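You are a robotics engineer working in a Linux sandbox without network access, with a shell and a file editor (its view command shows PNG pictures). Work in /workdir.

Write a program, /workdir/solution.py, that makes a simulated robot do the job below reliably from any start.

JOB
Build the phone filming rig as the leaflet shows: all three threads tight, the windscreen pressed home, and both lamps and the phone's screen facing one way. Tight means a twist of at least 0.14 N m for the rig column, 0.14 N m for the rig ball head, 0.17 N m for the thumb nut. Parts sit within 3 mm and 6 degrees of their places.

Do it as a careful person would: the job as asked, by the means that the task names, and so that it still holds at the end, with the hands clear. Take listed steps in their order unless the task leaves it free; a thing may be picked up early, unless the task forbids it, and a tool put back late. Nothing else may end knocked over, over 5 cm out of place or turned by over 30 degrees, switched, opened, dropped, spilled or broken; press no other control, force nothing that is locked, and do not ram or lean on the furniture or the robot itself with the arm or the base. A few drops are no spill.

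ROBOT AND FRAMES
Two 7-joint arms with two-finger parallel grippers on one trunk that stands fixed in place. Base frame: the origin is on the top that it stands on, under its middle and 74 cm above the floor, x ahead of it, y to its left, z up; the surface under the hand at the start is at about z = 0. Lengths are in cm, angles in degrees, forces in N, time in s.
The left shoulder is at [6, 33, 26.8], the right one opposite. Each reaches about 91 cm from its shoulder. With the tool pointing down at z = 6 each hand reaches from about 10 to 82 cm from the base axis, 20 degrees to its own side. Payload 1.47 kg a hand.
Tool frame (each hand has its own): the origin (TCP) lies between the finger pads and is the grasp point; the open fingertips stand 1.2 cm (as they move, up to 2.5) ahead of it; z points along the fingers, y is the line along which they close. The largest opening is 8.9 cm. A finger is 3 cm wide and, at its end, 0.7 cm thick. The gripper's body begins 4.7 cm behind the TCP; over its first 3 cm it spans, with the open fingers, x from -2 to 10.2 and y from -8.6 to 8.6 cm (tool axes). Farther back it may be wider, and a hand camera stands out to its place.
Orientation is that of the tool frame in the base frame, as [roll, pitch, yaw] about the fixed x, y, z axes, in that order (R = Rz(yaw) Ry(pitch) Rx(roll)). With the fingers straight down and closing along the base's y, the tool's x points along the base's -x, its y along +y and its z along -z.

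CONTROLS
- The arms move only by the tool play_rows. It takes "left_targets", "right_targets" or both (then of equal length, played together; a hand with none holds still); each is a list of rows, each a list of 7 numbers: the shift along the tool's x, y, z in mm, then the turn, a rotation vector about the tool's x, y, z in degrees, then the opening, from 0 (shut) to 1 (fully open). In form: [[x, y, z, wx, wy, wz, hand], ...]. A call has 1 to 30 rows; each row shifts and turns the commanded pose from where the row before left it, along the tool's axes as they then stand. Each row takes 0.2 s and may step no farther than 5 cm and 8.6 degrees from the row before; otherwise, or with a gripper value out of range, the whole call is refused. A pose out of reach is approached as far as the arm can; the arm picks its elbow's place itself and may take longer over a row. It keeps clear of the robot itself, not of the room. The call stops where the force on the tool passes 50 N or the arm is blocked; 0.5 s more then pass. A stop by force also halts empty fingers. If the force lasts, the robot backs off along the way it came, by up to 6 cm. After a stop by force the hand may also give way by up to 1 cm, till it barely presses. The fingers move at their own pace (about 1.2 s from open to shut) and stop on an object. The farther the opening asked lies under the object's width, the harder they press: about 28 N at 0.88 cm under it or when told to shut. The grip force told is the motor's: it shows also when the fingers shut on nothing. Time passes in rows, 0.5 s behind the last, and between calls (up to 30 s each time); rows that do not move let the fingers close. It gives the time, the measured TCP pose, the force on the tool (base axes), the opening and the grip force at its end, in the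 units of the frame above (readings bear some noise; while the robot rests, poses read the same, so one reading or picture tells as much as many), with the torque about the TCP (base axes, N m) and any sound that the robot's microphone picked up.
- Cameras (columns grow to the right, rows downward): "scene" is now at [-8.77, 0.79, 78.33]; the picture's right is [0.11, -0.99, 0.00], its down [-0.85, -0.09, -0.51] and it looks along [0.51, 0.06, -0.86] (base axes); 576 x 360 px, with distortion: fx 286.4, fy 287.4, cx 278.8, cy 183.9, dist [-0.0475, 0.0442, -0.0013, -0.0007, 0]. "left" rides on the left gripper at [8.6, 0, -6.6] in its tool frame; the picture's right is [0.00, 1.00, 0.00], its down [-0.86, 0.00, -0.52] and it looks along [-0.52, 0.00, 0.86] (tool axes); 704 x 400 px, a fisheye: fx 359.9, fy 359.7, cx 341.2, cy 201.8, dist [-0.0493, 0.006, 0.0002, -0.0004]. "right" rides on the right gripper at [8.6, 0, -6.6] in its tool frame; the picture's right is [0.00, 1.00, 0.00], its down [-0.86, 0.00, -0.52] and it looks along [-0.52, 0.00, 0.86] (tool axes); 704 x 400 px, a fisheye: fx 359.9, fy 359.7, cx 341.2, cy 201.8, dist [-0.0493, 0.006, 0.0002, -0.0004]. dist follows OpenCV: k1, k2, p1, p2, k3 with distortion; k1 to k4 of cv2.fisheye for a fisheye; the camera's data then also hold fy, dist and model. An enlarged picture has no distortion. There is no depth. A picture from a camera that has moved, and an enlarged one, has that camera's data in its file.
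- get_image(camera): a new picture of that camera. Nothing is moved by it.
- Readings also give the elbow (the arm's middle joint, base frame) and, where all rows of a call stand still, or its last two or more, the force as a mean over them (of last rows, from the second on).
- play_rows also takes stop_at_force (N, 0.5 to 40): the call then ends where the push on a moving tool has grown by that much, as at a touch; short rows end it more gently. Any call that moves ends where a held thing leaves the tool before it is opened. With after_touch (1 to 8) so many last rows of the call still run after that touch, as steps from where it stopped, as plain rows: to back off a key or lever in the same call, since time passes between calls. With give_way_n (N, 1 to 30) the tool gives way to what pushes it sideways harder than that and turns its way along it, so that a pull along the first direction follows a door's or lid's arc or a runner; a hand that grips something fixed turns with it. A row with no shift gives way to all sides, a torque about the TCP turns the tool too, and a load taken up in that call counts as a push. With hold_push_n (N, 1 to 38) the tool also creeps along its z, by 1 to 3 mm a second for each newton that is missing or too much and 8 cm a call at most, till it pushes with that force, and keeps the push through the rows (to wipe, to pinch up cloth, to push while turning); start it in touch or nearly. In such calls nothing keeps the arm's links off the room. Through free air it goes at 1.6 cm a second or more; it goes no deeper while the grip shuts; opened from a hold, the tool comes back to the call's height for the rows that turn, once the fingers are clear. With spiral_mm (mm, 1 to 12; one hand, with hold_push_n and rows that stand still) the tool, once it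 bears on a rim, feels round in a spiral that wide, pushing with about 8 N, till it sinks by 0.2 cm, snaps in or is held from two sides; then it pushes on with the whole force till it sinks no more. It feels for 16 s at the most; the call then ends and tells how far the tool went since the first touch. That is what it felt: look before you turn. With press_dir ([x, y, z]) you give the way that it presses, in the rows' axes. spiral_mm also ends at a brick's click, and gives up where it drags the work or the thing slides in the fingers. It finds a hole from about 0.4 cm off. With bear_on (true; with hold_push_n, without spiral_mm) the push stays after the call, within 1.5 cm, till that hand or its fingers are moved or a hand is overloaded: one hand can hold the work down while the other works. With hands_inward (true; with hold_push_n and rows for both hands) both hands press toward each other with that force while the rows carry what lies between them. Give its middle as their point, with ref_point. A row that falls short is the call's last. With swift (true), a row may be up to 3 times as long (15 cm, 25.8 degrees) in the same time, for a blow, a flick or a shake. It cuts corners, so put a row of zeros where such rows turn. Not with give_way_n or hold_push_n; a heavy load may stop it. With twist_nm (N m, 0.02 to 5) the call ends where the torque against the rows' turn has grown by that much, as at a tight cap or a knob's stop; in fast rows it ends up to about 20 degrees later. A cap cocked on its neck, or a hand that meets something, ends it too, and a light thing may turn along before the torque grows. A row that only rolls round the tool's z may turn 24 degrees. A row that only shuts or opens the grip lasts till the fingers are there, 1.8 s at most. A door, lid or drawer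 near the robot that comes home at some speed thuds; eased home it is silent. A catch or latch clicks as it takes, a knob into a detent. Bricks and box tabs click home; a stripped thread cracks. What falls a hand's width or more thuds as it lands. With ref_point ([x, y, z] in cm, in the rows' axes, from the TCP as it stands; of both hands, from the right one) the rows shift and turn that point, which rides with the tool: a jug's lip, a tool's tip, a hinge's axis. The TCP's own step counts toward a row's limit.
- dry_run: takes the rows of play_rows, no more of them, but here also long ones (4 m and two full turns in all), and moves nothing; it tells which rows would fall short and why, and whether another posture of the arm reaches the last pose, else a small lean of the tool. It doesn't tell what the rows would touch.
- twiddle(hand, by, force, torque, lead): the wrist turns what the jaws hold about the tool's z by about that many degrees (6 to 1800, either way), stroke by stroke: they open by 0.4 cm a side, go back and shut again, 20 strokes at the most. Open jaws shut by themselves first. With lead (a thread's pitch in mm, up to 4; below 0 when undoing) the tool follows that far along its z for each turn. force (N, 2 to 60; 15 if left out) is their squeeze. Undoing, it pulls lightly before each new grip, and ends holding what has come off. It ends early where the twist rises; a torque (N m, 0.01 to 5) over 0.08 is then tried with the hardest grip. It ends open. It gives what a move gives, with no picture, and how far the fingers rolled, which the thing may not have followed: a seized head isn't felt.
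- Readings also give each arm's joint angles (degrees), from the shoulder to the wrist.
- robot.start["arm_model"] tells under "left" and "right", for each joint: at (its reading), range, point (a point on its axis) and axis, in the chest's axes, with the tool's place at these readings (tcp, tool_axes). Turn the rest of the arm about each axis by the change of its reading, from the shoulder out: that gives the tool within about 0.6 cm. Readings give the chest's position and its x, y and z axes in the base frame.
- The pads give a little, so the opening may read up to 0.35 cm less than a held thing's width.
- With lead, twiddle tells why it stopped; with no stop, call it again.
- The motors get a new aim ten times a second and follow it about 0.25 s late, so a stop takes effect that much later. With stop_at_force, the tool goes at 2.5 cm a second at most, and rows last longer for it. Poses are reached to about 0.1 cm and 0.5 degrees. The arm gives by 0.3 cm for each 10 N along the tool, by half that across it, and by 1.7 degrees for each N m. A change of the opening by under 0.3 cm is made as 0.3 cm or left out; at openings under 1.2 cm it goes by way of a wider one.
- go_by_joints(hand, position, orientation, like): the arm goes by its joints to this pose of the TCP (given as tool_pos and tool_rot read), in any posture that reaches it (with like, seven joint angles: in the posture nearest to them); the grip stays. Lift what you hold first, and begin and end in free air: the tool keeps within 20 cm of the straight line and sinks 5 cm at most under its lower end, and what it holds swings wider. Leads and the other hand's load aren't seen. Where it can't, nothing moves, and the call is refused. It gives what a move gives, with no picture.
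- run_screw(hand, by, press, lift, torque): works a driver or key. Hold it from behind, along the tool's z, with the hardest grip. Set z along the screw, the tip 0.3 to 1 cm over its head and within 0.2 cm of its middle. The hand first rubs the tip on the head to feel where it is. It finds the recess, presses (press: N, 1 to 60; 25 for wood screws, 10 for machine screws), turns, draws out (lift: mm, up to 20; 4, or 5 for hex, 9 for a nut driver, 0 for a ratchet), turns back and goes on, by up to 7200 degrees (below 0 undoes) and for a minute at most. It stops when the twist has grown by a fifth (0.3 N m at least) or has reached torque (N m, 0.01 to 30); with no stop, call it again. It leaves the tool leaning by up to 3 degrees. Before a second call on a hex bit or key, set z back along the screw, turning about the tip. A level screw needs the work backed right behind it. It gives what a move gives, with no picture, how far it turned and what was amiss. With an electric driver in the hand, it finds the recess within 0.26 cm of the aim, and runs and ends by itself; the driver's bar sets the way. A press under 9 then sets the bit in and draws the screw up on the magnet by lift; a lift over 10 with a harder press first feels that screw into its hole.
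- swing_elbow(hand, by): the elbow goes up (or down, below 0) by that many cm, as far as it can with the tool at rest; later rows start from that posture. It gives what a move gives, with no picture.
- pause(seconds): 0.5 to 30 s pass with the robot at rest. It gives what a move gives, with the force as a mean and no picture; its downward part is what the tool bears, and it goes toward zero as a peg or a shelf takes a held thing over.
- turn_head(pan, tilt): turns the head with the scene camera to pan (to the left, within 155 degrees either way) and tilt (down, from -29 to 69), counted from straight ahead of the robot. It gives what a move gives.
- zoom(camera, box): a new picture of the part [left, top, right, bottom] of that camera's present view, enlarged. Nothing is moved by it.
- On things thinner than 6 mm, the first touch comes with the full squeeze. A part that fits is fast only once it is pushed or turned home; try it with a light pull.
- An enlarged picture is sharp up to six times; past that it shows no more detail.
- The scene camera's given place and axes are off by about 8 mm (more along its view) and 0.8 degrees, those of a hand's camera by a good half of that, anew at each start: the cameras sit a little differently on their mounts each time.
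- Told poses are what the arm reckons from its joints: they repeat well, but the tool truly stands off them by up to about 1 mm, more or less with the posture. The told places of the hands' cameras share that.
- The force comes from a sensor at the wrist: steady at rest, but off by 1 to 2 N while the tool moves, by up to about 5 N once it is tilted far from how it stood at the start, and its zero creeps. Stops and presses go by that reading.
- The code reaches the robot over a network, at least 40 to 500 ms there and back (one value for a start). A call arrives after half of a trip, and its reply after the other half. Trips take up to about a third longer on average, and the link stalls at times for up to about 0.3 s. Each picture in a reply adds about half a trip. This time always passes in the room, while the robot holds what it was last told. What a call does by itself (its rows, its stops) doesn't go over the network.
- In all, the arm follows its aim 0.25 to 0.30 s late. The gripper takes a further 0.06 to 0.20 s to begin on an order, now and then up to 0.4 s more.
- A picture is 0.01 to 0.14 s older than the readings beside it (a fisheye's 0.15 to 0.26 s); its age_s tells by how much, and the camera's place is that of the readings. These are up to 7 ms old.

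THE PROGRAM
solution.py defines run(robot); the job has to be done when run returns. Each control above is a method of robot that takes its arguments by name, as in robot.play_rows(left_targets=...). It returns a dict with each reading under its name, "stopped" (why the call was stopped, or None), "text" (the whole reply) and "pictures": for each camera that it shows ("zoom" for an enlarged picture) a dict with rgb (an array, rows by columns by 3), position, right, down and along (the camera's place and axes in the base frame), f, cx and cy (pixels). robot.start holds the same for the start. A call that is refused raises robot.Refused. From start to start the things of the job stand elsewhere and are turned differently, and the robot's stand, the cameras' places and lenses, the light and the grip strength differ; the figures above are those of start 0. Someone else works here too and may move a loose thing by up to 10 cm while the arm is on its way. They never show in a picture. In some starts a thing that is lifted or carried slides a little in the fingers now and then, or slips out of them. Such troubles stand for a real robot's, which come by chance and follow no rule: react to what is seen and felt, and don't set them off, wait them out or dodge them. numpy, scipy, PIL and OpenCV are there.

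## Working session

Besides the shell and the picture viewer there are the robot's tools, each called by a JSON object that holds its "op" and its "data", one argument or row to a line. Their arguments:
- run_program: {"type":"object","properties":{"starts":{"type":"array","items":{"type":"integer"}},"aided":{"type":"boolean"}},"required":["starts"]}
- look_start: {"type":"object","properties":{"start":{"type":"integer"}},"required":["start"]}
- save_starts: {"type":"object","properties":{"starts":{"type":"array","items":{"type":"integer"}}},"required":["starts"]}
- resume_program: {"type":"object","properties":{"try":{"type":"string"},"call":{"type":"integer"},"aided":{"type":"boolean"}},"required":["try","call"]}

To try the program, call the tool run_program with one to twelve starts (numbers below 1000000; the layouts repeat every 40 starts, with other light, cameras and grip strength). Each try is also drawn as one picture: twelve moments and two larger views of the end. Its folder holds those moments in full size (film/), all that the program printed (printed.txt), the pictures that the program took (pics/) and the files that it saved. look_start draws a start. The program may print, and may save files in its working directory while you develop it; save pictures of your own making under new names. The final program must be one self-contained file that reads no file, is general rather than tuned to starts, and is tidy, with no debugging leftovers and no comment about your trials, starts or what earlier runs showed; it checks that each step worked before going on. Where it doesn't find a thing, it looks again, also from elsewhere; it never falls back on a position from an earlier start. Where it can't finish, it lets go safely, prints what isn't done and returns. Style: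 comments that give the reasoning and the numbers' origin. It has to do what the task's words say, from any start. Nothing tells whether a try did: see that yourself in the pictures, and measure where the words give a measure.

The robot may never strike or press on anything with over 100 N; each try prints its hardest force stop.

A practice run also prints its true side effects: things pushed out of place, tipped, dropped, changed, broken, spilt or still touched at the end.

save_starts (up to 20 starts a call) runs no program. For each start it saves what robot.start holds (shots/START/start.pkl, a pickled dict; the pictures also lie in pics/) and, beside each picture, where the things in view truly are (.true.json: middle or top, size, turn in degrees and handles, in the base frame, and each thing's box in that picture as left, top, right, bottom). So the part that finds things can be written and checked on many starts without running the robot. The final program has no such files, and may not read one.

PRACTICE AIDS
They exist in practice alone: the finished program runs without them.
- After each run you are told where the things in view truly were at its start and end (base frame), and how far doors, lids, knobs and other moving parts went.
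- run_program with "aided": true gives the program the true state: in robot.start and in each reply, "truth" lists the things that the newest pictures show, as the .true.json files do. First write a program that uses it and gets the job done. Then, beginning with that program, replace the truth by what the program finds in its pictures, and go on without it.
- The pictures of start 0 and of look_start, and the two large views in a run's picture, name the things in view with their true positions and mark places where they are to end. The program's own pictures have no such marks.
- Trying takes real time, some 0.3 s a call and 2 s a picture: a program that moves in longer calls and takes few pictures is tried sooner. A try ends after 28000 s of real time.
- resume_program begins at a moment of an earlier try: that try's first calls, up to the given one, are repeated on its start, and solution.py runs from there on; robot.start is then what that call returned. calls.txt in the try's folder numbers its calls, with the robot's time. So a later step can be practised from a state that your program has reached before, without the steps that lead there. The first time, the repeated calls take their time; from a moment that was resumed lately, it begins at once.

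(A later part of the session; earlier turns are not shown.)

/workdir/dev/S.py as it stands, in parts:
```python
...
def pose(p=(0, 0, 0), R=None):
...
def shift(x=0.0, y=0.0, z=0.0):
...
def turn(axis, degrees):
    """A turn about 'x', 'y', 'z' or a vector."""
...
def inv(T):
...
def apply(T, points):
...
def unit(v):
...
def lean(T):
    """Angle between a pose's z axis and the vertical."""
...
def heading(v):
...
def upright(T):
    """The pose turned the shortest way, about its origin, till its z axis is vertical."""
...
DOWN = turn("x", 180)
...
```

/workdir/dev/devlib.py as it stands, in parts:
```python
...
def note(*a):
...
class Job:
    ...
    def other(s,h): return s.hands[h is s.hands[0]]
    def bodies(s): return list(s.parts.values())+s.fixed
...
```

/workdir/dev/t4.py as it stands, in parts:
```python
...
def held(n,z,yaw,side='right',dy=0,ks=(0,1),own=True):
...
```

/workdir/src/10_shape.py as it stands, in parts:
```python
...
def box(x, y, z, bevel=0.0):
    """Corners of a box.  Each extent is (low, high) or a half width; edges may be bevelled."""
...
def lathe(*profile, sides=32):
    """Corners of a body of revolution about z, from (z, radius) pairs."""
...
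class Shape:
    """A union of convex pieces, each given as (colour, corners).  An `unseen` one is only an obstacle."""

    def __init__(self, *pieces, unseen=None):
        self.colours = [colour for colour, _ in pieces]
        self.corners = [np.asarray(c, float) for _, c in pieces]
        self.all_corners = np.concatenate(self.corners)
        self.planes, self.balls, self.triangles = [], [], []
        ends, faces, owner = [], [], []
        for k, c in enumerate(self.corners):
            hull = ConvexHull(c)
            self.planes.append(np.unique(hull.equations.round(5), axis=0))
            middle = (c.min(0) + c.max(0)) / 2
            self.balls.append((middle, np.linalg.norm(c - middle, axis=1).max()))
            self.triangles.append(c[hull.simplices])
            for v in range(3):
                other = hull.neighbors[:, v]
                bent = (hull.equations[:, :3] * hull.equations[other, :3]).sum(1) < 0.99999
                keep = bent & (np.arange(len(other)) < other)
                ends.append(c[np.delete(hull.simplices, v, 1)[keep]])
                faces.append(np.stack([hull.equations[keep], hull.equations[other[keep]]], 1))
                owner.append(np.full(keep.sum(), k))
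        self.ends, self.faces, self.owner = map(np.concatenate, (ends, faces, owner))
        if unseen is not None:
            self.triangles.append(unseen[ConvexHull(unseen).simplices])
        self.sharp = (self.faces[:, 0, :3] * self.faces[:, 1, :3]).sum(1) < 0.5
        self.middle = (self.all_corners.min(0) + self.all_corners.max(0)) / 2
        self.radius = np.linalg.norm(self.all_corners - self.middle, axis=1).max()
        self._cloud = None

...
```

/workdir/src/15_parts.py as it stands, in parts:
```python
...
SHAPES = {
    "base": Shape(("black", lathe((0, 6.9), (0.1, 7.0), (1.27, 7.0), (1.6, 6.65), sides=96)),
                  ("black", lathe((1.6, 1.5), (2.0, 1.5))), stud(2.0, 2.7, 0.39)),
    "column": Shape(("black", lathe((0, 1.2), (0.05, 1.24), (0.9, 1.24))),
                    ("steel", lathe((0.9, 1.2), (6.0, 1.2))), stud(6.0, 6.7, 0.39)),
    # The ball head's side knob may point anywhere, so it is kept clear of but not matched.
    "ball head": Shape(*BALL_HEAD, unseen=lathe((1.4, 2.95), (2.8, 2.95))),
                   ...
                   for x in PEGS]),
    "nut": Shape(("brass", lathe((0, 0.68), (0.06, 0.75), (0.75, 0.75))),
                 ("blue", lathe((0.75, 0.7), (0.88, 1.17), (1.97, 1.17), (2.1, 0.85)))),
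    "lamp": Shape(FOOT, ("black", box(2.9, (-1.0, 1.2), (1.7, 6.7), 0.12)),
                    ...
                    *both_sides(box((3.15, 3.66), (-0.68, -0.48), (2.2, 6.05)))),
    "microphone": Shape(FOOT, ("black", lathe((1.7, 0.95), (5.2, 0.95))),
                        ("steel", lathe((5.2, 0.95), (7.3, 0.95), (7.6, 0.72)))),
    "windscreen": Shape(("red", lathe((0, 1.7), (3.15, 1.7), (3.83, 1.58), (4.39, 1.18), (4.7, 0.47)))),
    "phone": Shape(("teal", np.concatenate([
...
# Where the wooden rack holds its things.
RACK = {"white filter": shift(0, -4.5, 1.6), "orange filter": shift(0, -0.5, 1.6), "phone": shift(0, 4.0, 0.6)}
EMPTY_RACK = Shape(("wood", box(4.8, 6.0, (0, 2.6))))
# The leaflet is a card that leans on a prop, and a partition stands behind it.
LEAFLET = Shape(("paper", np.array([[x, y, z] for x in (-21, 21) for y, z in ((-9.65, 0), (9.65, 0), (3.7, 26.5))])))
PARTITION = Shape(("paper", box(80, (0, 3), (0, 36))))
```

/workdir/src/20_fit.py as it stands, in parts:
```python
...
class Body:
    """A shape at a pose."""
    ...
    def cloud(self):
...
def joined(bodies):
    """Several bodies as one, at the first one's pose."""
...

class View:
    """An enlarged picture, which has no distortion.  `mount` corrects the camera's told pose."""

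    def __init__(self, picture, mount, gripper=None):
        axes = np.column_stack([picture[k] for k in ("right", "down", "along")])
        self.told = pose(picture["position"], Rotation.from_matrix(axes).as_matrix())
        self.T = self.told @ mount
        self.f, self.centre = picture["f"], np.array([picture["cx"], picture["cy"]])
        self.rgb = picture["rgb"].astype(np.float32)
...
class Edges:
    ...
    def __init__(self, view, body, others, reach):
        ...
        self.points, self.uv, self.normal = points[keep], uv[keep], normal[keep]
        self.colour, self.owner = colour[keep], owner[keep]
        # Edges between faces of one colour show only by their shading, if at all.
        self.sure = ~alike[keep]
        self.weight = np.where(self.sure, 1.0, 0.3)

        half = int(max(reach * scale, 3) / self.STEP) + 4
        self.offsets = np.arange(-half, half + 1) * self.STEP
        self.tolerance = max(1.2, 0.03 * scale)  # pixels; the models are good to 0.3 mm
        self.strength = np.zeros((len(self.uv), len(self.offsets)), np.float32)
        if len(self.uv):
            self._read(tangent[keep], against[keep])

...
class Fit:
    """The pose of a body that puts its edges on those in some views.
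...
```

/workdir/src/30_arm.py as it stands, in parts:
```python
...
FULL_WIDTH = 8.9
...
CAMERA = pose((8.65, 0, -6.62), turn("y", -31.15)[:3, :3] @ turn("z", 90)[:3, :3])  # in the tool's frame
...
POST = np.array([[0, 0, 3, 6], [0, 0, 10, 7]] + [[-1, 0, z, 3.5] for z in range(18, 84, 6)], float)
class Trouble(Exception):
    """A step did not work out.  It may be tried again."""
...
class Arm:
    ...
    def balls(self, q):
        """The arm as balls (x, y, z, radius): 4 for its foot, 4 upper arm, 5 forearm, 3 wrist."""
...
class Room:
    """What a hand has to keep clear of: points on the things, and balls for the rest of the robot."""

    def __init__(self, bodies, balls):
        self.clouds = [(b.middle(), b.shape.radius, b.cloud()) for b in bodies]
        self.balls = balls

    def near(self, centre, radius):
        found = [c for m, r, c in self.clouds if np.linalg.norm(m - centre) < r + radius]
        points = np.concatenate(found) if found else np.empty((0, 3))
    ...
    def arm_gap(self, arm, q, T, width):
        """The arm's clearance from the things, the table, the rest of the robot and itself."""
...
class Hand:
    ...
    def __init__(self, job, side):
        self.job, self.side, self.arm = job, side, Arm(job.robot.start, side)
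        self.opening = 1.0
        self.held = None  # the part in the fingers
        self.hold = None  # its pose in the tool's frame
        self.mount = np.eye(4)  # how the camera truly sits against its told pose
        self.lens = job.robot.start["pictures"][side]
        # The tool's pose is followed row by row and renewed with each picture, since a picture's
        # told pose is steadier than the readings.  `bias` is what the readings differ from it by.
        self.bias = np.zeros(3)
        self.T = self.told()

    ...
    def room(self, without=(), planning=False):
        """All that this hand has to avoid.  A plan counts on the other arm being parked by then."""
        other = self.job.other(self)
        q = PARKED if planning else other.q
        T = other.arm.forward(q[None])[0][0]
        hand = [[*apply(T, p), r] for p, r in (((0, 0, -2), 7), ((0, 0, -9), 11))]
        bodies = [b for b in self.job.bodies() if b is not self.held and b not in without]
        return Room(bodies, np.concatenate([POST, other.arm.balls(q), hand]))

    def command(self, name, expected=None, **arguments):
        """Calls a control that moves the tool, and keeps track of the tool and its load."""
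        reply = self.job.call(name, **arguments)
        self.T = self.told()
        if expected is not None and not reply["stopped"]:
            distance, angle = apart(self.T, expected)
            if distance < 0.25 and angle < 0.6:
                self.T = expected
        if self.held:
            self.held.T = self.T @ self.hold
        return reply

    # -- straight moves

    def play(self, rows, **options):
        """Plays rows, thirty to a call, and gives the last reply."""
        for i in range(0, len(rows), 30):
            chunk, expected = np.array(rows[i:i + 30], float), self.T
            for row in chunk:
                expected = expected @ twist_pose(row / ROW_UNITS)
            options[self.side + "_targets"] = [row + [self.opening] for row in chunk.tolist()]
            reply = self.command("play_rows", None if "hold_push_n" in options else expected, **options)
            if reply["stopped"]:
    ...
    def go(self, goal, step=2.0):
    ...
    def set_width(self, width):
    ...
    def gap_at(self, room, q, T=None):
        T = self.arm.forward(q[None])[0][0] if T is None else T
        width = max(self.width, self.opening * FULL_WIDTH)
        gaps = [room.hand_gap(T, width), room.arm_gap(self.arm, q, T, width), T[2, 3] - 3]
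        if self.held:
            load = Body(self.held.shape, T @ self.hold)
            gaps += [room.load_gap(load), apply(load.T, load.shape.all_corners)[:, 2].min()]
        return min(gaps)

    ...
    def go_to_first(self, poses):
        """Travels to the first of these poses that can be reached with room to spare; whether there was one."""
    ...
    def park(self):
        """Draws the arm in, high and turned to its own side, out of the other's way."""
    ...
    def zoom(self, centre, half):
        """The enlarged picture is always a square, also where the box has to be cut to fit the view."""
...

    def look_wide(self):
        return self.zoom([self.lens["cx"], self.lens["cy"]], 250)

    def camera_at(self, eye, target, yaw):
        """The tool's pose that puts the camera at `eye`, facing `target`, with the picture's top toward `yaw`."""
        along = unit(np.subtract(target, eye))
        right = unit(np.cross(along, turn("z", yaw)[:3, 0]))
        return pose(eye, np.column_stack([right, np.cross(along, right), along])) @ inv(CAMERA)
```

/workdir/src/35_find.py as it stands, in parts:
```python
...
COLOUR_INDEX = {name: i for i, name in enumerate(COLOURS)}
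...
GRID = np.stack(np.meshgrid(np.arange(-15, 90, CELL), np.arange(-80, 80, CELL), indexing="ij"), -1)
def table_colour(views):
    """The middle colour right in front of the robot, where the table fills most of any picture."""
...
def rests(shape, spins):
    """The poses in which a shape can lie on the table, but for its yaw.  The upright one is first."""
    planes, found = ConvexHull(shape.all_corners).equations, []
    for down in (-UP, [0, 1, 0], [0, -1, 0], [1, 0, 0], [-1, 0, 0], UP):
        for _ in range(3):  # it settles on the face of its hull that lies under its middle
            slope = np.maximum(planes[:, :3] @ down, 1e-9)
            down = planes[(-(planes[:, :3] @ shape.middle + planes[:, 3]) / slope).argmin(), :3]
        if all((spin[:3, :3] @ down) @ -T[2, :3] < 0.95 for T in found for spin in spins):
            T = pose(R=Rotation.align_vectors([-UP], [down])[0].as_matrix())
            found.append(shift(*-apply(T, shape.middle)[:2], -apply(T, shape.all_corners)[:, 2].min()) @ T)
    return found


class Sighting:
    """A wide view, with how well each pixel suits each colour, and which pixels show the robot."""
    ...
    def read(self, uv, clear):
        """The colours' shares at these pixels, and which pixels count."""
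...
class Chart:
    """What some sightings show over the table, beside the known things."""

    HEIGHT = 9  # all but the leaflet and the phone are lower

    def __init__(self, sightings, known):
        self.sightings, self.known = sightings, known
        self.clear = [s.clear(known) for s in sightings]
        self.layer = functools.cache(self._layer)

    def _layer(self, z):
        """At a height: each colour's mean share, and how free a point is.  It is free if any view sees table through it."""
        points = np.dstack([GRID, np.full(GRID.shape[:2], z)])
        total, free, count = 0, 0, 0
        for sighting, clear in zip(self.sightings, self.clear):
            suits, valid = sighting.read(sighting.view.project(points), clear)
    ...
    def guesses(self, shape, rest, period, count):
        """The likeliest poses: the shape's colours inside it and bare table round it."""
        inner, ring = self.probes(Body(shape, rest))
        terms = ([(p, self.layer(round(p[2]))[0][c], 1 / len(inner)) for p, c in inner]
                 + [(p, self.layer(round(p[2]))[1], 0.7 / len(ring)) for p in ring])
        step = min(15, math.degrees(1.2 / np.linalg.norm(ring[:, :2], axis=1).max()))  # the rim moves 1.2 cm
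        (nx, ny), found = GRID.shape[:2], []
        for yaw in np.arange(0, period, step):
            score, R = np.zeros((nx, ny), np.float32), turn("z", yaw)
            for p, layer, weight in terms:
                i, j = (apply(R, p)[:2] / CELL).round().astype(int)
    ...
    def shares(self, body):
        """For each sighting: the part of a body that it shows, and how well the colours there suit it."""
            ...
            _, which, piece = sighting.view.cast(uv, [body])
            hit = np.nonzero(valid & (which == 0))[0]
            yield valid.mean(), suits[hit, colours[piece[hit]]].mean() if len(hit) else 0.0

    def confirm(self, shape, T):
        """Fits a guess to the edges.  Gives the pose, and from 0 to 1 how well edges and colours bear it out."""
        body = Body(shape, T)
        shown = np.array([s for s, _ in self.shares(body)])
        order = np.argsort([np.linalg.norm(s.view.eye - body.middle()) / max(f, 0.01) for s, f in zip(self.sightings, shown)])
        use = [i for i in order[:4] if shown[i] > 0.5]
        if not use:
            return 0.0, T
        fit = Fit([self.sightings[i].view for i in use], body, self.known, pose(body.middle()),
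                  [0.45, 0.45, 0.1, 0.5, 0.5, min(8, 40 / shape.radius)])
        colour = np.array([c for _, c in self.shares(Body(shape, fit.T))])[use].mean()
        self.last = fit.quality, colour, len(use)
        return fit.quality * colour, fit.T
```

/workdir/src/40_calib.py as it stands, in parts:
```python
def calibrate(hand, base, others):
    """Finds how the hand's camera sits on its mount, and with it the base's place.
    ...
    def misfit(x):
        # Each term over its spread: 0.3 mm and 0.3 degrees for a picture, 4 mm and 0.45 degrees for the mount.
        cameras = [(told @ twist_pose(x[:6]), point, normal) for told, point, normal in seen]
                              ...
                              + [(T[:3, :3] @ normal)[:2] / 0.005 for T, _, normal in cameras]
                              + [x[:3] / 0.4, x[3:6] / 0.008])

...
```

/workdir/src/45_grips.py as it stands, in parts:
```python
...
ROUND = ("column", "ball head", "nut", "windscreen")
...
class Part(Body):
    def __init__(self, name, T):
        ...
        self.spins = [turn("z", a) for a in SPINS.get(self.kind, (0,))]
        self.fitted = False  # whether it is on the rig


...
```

```bash
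cd /workdir && python3 - <<'EOF'
def sub(p,a,b):
    s=open(p).read(); assert a in s,(p,a); open(p,'w').write(s.replace(a,b))
sub('src/10_shape.py','''    """A union of convex pieces, each given as (colour, corners).  An `unseen` one is only an obstacle."""

    def __init__(self, *pieces, unseen=None):
''','''    """A union of convex pieces, each given as (colour, corners) and right to within `accuracy`.

    An `unseen` piece is only an obstacle.
    """

    def __init__(self, *pieces, unseen=None, accuracy=0.03):
        self.accuracy = accuracy
''')
sub('src/10_shape.py','''        self.planes, self.balls, self.triangles = [], [], []
''','''        self.planes, self.balls, self.triangles, volumes = [], [], [], []
''')
sub('src/10_shape.py','''            self.triangles.append(c[hull.simplices])
''','''            self.triangles.append(c[hull.simplices])
            volumes.append(hull.volume)
''')
sub('src/10_shape.py','''        self.radius = np''','''        self.centroid = np.average([middle for middle, _ in self.balls], 0, volumes)
        self.radius = np''')
sub('src/20_fit.py','''max(1.2, 0.03 * scale)  # pixels; the models are good to 0.3 mm''','''max(1.2, shape.accuracy * scale)  # pixels''')
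sub('src/15_parts.py','''    "nut": Shape(("brass", lathe((0, 0.68), (0.06, 0.75), (0.75, 0.75))),
                 ("blue", lathe((0.75, 0.7), (0.88, 1.17), (1.97, 1.17), (2.1, 0.85)))),''','''    # The nut's eight lobes stand about 0.6 mm in and out of this mean radius.
    "nut": Shape(("brass", lathe((0, 0.68), (0.06, 0.75), (0.75, 0.75))),
                 ("blue", lathe((0.75, 0.7), (0.88, 1.17), (1.97, 1.17), (2.1, 0.85))), accuracy=0.06),''')
sub('src/15_parts.py','''PARTITION = Shape(("paper", box(80, (0, 3), (0, 36))))''','''PARTITION = Shape(("paper", box(80, (0, 0.2), (0, 36))))''')
sub('src/15_parts.py','''(3.7, 26.5))])))''','''(3.7, 26.5))])),
                accuracy=0.3)''')
sub('src/35_find.py','''    planes, found = ConvexHull(shape.all_corners).equations, []''','''    planes, found = ConvexHull(shape.all_corners).equations, []''')
sub('src/35_find.py','''under its middle
            slope = np.maximum(planes[:, :3] @ down, 1e-9)
            down = planes[(-(planes[:, :3] @ shape.middle + ''','''under its centroid
            slope = np.maximum(planes[:, :3] @ down, 1e-9)
            down = planes[(-(planes[:, :3] @ shape.centroid + ''')
sub('src/35_find.py','''    """What some sightings show over the table, beside the known things."""

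    HEIGHT = 9  # all but the leaflet and the phone are lower

    def __init__(self, sightings, known):
        self.sightings, self.known = sightings, known
''','''    """What some sightings show beside the known things.  `table` marks the grid points on the table."""

    HEIGHT = 17  # up to the bar on the rig; what is higher adds nothing

    def __init__(self, sightings, known, table=True):
        self.sightings, self.known, self.table = sightings, known, table
''')
sub('src/35_find.py','''            score, R = np.zeros((nx, ny), np.float32), turn("z", yaw)
''','''            score, R = np.zeros((nx, ny), np.float32) - np.logical_not(self.table), turn("z", yaw)
''')
sub('src/35_find.py','''            hit = np.nonzero(valid & (which == 0))[0]
''','''            hit = np.nonzero(valid & (which == 0))[0]
            suits[:, COLOUR_INDEX["steel"]] += 0.7 * suits[:, 0]  # steel mirrors the table
''')
s=open('src/35_find.py').read()
i=s.index('    def confirm(')
s=s[:i]+'''    def confirm(self, shape, T):
        """Fits a guess to the edges.  Gives how well edges and colours bear it out (0 to 1, None if unseen), and the pose."""
        body = Body(shape, T)
        shown = np.array([share for share, _ in self.shares(body)])
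        distance = np.array([np.linalg.norm(s.view.eye - body.middle()) for s in self.sightings])
        use = [i for i in np.argsort(-shown / distance)[:4] if shown[i] > 0.5]
        if not use:
            return None, T
        fit = Fit([self.sightings[i].view for i in use], body, self.known, pose(body.middle()),
                  [0.45, 0.45, 0.1, 0.5, 0.5, min(8, 40 / shape.radius)])
        colour = np.array([suits for _, suits in self.shares(Body(shape, fit.T))])[use].mean()
        return fit.quality * min(colour, 1), fit.T

    def find(self, shape, poses, spins=1):
        """The best score and pose for a shape that lies in one of these ways, and is alike in `spins` yaws if upright."""
        best = 0.0, None
        for rest in poses:
            for _, T in self.guesses(shape, rest, 360 / spins if lean(rest) < 5 else 360, 5):
                score, T = self.confirm(shape, T)
                best = max(best, (score or 0.0, T), key=lambda found: found[0])
                if best[0] > 0.85:  # a wrong pose does not get over 0.75
                    return best
            if best[0] > 0.75:
                break
        return best
'''
open('src/35_find.py','w').write(s)
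sub('src/40_calib.py','''0.3 mm and 0.3 degrees for a picture, 4 mm and 0.45 degrees for the mount.''','''0.3 mm and 0.3 degrees for a picture, 4 to 8 mm and 0.45 degrees for the mount.''')
sub('src/40_calib.py','x[:3] / 0.4,','x[:3] / [0.4, 0.4, 0.8],')
sub('src/30_arm.py','''    def __init__(self, bodies, balls):
        self.clouds = [(b.middle(), b.shape.radius, b.cloud()) for b in bodies]
        self.balls = balls
''','''    def __init__(self, bodies, balls, floor):
        self.clouds = [(b.middle(), b.shape.radius, b.cloud()) for b in bodies]
        self.balls, self.floor = balls, floor
''')
sub('src/30_arm.py','''    """What a hand has to keep clear of: points on the things, and balls for the rest of the robot."""''','''    """What a hand has to keep clear of: points on the things, balls for the rest of the robot, and a floor."""''')
sub('src/30_arm.py','''np.concatenate([POST, other.arm.balls(q), hand]))''','''np.concatenate([POST, other.arm.balls(q), hand]), self.job.floor)''')
sub('src/30_arm.py','''room.arm_gap(self.arm, q, T, width), T[2, 3] - 3]''','''room.arm_gap(self.arm, q, T, width), T[2, 3] - 3 - room.floor]''')
sub('src/30_arm.py','''        self.hold = None  # its pose in the tool's frame
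''','''        self.hold = None  # its pose in the tool's frame
        self.grip = self.origin = None  # how and where it was taken
        self.depth_error = None  # what the camera gets wrong about its distance
        self.table_colour = None
''')
sub('src/30_arm.py','''        if self.held:
            self.held.T = self.T @ self.hold
        return reply
''','''        if self.held:
            self.held.T = self.T @ self.hold
            if reply["stopped"]:
                self.rest()  # lets the fingers close, should they be empty now
            if not self.is_gripping():
                self.held.lost, self.held = True, None
                raise Trouble("a part slipped out of the fingers")
        return reply

    def is_gripping(self):
        """The foam windscreen squashes to under 60 % of its width; the rest to within 4 mm of it."""
        soft = self.held.kind == "windscreen"
        return self.width > (0.35 * self.grip.width if soft else max(0.5 * self.grip.width, self.grip.width - 0.8))
''')
sub('src/30_arm.py','''    def look_wide(self):
        return self.zoom([self.lens["cx"], self.lens["cy"]], 250)

    def camera_at(self, eye, target, yaw):
        """The tool's pose that puts the camera at `eye`, facing `target`, with the picture's top toward `yaw`."""
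        along = unit(np.subtract(target, eye))
        right = unit(np.cross(along, turn("z", yaw)[:3, 0]))
        return pose(eye, np.column_stack([right, np.cross(along, right), along])) @ inv(CAMERA)
''','''    def look_down(self, eyes):
        """A wide picture straight down from the first of these places that the camera can reach, or None.

        Comes with the robot's balls, which hide some of the table in it.
        """
        self.job.other(self).park()
        poses = [pose(eye) @ turn("z", heading(eye - self.arm.shoulder) + swing - 90) @ DOWN @ inv(CAMERA)
                 for eye in np.array(eyes, float) for swing in (0, 60, -60)]
        if not self.go_to_first(poses):
            return None
        view = self.zoom([self.lens["cx"], self.lens["cy"]], 250)
        return view, np.concatenate([POST] + [hand.arm.balls(hand.q)[:13] for hand in self.job.hands])
''')
sub('src/45_grips.py','''        self.fitted = False  # whether it is on the rig
''','''        self.rests = rests(self.shape, self.spins)
        self.lost = False  # whether it has to be looked for
        self.fitted = False  # whether it is on the rig
        self.failed = []  # the hands and grips that did not work out
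''')
EOF
cat > src/48_survey.py <<'EOF'


# ---------------------------------------------------------------- surveying the table

# Where the left camera looks down from; the right one mirrors it.  At this height the gripper
# passes over the leaflet and the partition, and the views overlap on all of the table.
STATIONS = ((14, 68, 52), (34, 44, 52), (36, 10, 52), (20, 12, 52))
MORE_STATIONS = ((24, 56, 50), (46, 28, 50), (44, -8, 50), (26, -6, 50), (14, 14, 50))
# The big things come first, so that a small one is not taken for a piece of them.
BY_SIZE = ("bar", "phone", "lamp 1", "lamp 2", "cradle", "ball head", "microphone", "column", "windscreen",
           "orange filter", "white filter", "nut")


def tour(job, stations):
    """Wide pictures from both hands, each as (hand, view, the robot's balls)."""
    shots = []
    for hand, side in zip(job.hands, (1, -1)):
        hand.set_width(FULL_WIDTH)
        for x, y, z in stations:
            shot = hand.look_down([(x, side * y, z)])
            if shot:
                shots.append((hand, *shot))
    return shots


def sightings_of(shots):
    """Shots as sightings, by the cameras' mounts as they are known by now."""
    for hand, view, _ in shots:
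        view.T = view.told @ hand.mount
        if hand.table_colour is None:
            hand.table_colour = table_colour([v for h, v, _ in shots if h is hand])
    return [Sighting(view, hand.table_colour, balls) for hand, view, balls in shots]


def map_table(job, sightings):
    """The grid points within the outline of the bare table, but for those under the robot."""
    bare = cv2.morphologyEx((Chart(sightings, []).layer(0)[1] > 0.8).astype(np.uint8), cv2.MORPH_OPEN, np.ones((3, 3)))
    _, labels, stats, _ = cv2.connectedComponentsWithStats(bare)
    largest = labels == 1 + stats[1:, cv2.CC_STAT_AREA].argmax()
    table = cv2.fillConvexPoly(np.zeros_like(bare), cv2.convexHull(cv2.findNonZero(largest.astype(np.uint8))), 1) > 0
    for foot in [np.zeros(3)] + [hand.arm.shoulder for hand in job.hands]:
        table &= np.linalg.norm(GRID - foot[:2], axis=2) > 8
    return table


def partition_behind(leaflet, table):
    """The partition stands along that edge of the table which the leaflet has its back to."""
    points = np.concatenate([GRID[table], apply(leaflet.T, leaflet.shape.all_corners)[:, :2]])
    middle, back = points.mean(0), heading(leaflet.T[:3, 1])
    distance, yaw = min((((points - middle) @ turn("z", a)[:2, 0]).max(), a) for a in back + np.arange(-20, 21))
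    return Body(PARTITION, shift(*middle) @ turn("z", yaw - 90) @ shift(y=distance))


def find_furniture(job, sightings):
    """Finds the leaflet, the partition, the base and the rack with its things; whether all were there."""
    job.table, job.fixed = map_table(job, sightings), []
    full_rack = joined([Body(EMPTY_RACK, np.eye(4))] + [Body(SHAPES[name], T) for name, T in RACK.items()]).shape
    found = []
    for shape, spins in ((LEAFLET, 1), (SHAPES["base"], 360), (full_rack, 1)):
        chart = Chart(sightings, found[:], job.table)
        if job.calibrated:
            score, T = chart.find(shape, [np.eye(4)], spins)
        else:  # the views may be a cm apart as yet, so that only the colours count
            score, T = chart.guesses(shape, np.eye(4), 360 / spins, 1)[0]
            score -= 0.5
        note("furniture", score, T[:2, 3] if T is not None else None)
        if score < 0.35:
            return False
        found.append(Body(shape, shift(*T[:2, 3]) @ turn("z", heading(T[:3, 0]))))
    leaflet, base, rack = found
    if leaflet.T[:2, 1] @ (leaflet.T - base.T)[:2, 3] < 0:  # it faces the work
        leaflet.T = leaflet.T @ turn("z", 180)
    job.fixed = [leaflet, Body(EMPTY_RACK, rack.T), partition_behind(leaflet, job.table)]
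    for name, T in {"base": base.T, **{name: rack.T @ T for name, T in RACK.items()}}.items():
        job.parts[name].T, job.parts[name].lost = T, False
    return True


def search(job, sightings, least):
    """Looks for the lost parts in these sightings; whether none is left."""
    for part in (job.parts[name] for name in BY_SIZE):
        if part.lost:
            chart = Chart(sightings, job.bodies(), job.table)
            score, T = chart.find(part.shape, part.rests, 360 if part.kind in ROUND else len(part.spins))
            note("search", part.name, score, T[:3, 3] if T is not None else None, lean(T) if T is not None else None)
            if score > least:
                part.T, part.lost = T, False
    return not any(part.lost for part in job.parts.values())


def survey(job):
    """Finds all things, and calibrates both cameras on the way."""
    job.floor = 36  # the partition's height, until it is known where things stand
    for hand in job.hands:
        hand.go(shift(z=max(job.floor + 8 - hand.T[2, 3], 1)) @ hand.T, 3.5)
    shots = tour(job, STATIONS)
    if not find_furniture(job, sightings_of(shots)):
        shots += tour(job, MORE_STATIONS)
        if not find_furniture(job, sightings_of(shots)):
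            raise Trouble("the leaflet, the base or the rack can't be found")
    job.floor = 6  # the fingertips then pass over the parts, which are not known yet
    base = job.parts["base"]
    for hand in job.hands:
        job.other(hand).park()
        calibrate(hand, base, [b for b in job.bodies() if b is not base])
    job.calibrated, sightings = True, sightings_of(shots)
    if not (find_furniture(job, sightings) and search(job, sightings, 0.6)):
        sightings = sightings_of(shots + tour(job, MORE_STATIONS))
        if not find_furniture(job, sightings):
            raise Trouble("the leaflet, the base or the rack can't be found")
        search(job, sightings, 0.45)
    job.floor = 0


def review(job, sightings):
    """Checks that the rig and the loose parts are where they were; gives the parts that are not."""
    rig = [part for part in job.parts.values() if part.fitted]
    whole = joined(rig)
    chart = Chart(sightings, [b for b in job.bodies() if b not in rig], job.table)
    score, T = chart.confirm(whole.shape, whole.T)
    note("review rig", score)
    if score is not None and score < 0.5:
        score, T = max((score, T), chart.find(whole.shape, [np.eye(4)], 1 if job.parts["bar"].fitted else 360),
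                       key=lambda found: found[0])
    if score is not None and score > 0.4:
        move_along(rig, shift(*T[:2, 3]) @ turn("z", heading(T[:3, 0])) @ inv(whole.T))
    gone = []
    for part in job.parts.values():
        if not part.fitted and not part.lost:
            score, T = Chart(sightings, [b for b in job.bodies() if b is not part]).confirm(part.shape, part.T)
            note("review", part.name, score)
            if score is not None and score < 0.35:
                gone.append(part)
    return gone


def look_again(job, point):
    """Looks round a point for what has been moved or dropped, and then, if need be, all over the table."""
    hand = min(job.hands, key=lambda h: abs(np.linalg.norm((point - h.arm.shoulder)[:2]) - 42))
    hand.set_width(FULL_WIDTH)
    way = pose(point * [1, 1, 0]) @ turn("z", heading(point - hand.arm.shoulder))
    near = [hand.look_down([apply(way, (x * share, y * share, z)) for share in (1, 0.4) for z in (42, 52)])
            for x, y in ((-8, 14), (-8, -14), (8, 0))]
    shots, doubtful = [(hand, *shot) for shot in near if shot], set()
    for stations, least in (((), 0.6), (STATIONS, 0.55), (MORE_STATIONS, 0.4)):
        shots += tour(job, stations) if stations else []
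        if shots:
            sightings = sightings_of(shots)
            for part in review(job, sightings):
                part.lost = True
                doubtful.add(part)
            if search(job, sightings, least):
                return
    for part in doubtful:  # it is nowhere else, so a close look will tell
        part.lost = False
EOF
cat >> src/20_fit.py <<'EOF'
EOF
python3 - <<'EOF'
def sub(p,a,b):
    s=open(p).read(); assert a in s,(p,a); open(p,'w').write(s.replace(a,b))
sub('/workdir/src/20_fit.py','''class View:''','''def move_along(bodies, change):
    for body in bodies:
        body.T = change @ body.T


class View:''')
EOF
```

```text
(no output)
```

```bash
cd /workdir && ls -la src && grep -n "def \|^class " src/35_find.py src/48_survey.py && grep -n "move_along\|look_down\|is_gripping\|self.floor" src/*.py | head -20
```

```text
total 104
drwxr-xr-x 2 agent agent  4096 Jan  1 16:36 .
drwxr-xr-x 8 agent agent  4096 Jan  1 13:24 ..
-rw-r--r-- 1 agent agent  2453 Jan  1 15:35 00_head.py
-rw-r--r-- 1 agent agent  5255 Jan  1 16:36 10_shape.py
-rw-r--r-- 1 agent agent  3951 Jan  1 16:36 15_parts.py
-rw-r--r-- 1 agent agent 11564 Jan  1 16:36 20_fit.py
-rw-r--r-- 1 agent agent 21073 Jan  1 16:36 30_arm.py
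-rw-r--r-- 1 agent agent 10721 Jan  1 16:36 35_find.py
-rw-r--r-- 1 agent agent  1870 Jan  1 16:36 40_calib.py
-rw-r--r-- 1 agent agent  6248 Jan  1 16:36 45_grips.py
-rw-r--r-- 1 agent agent  7839 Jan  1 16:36 48_survey.py
-rw-r--r-- 1 agent agent  4825 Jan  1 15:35 60_handle.py
-rw-r--r-- 1 agent agent  1519 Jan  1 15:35 65_mount.py
src/35_find.py:28:def table_colour(views):
src/35_find.py:35:def rests(shape, spins):
src/35_find.py:48:class Sighting:
src/35_find.py:53:    def __init__(self, view, table, balls):
src/35_find.py:67:    def covered(self, body):
src/35_find.py:73:    def clear(self, known):
src/35_find.py:78:    def read(self, uv, clear):
src/35_find.py:85:class Chart:
src/35_find.py:90:    def __init__(self, sightings, known, table=True):
src/35_find.py:95:    def _layer(self, z):
src/35_find.py:105:    def probes(self, body):
src/35_find.py:126:    def guesses(self, shape, rest, period, count):
src/35_find.py:151:    def shares(self, body):
src/35_find.py:163:    def confirm(self, shape, T):
src/35_find.py:176:    def find(self, shape, poses, spins=1):
src/48_survey.py:14:def tour(job, stations):
src/48_survey.py:26:def sightings_of(shots):
src/48_survey.py:35:def map_table(job, sightings):
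src/48_survey.py:46:def partition_behind(leaflet, table):
src/48_survey.py:54:def find_furniture(job, sightings):
src/48_survey.py:79:def search(job, sightings, least):
src/48_survey.py:91:def survey(job):
src/48_survey.py:115:def review(job, sightings):
src/48_survey.py:137:def look_again(job, point):
src/20_fit.py:25:def move_along(bodies, change):
src/30_arm.py:135:        self.balls, self.floor = balls, floor
src/30_arm.py:230:            if not self.is_gripping():
src/30_arm.py:235:    def is_gripping(self):
src/30_arm.py:403:    def look_down(self, eyes):
src/48_survey.py:20:            shot = hand.look_down([(x, side * y, z)])
src/48_survey.py:126:        move_along(rig, shift(*T[:2, 3]) @ turn("z", heading(T[:3, 0])) @ inv(whole.T))
src/48_survey.py:142:    near = [hand.look_down([apply(way, (x * share, y * share, z)) for share in (1, 0.4) for z in (42, 52)])
```

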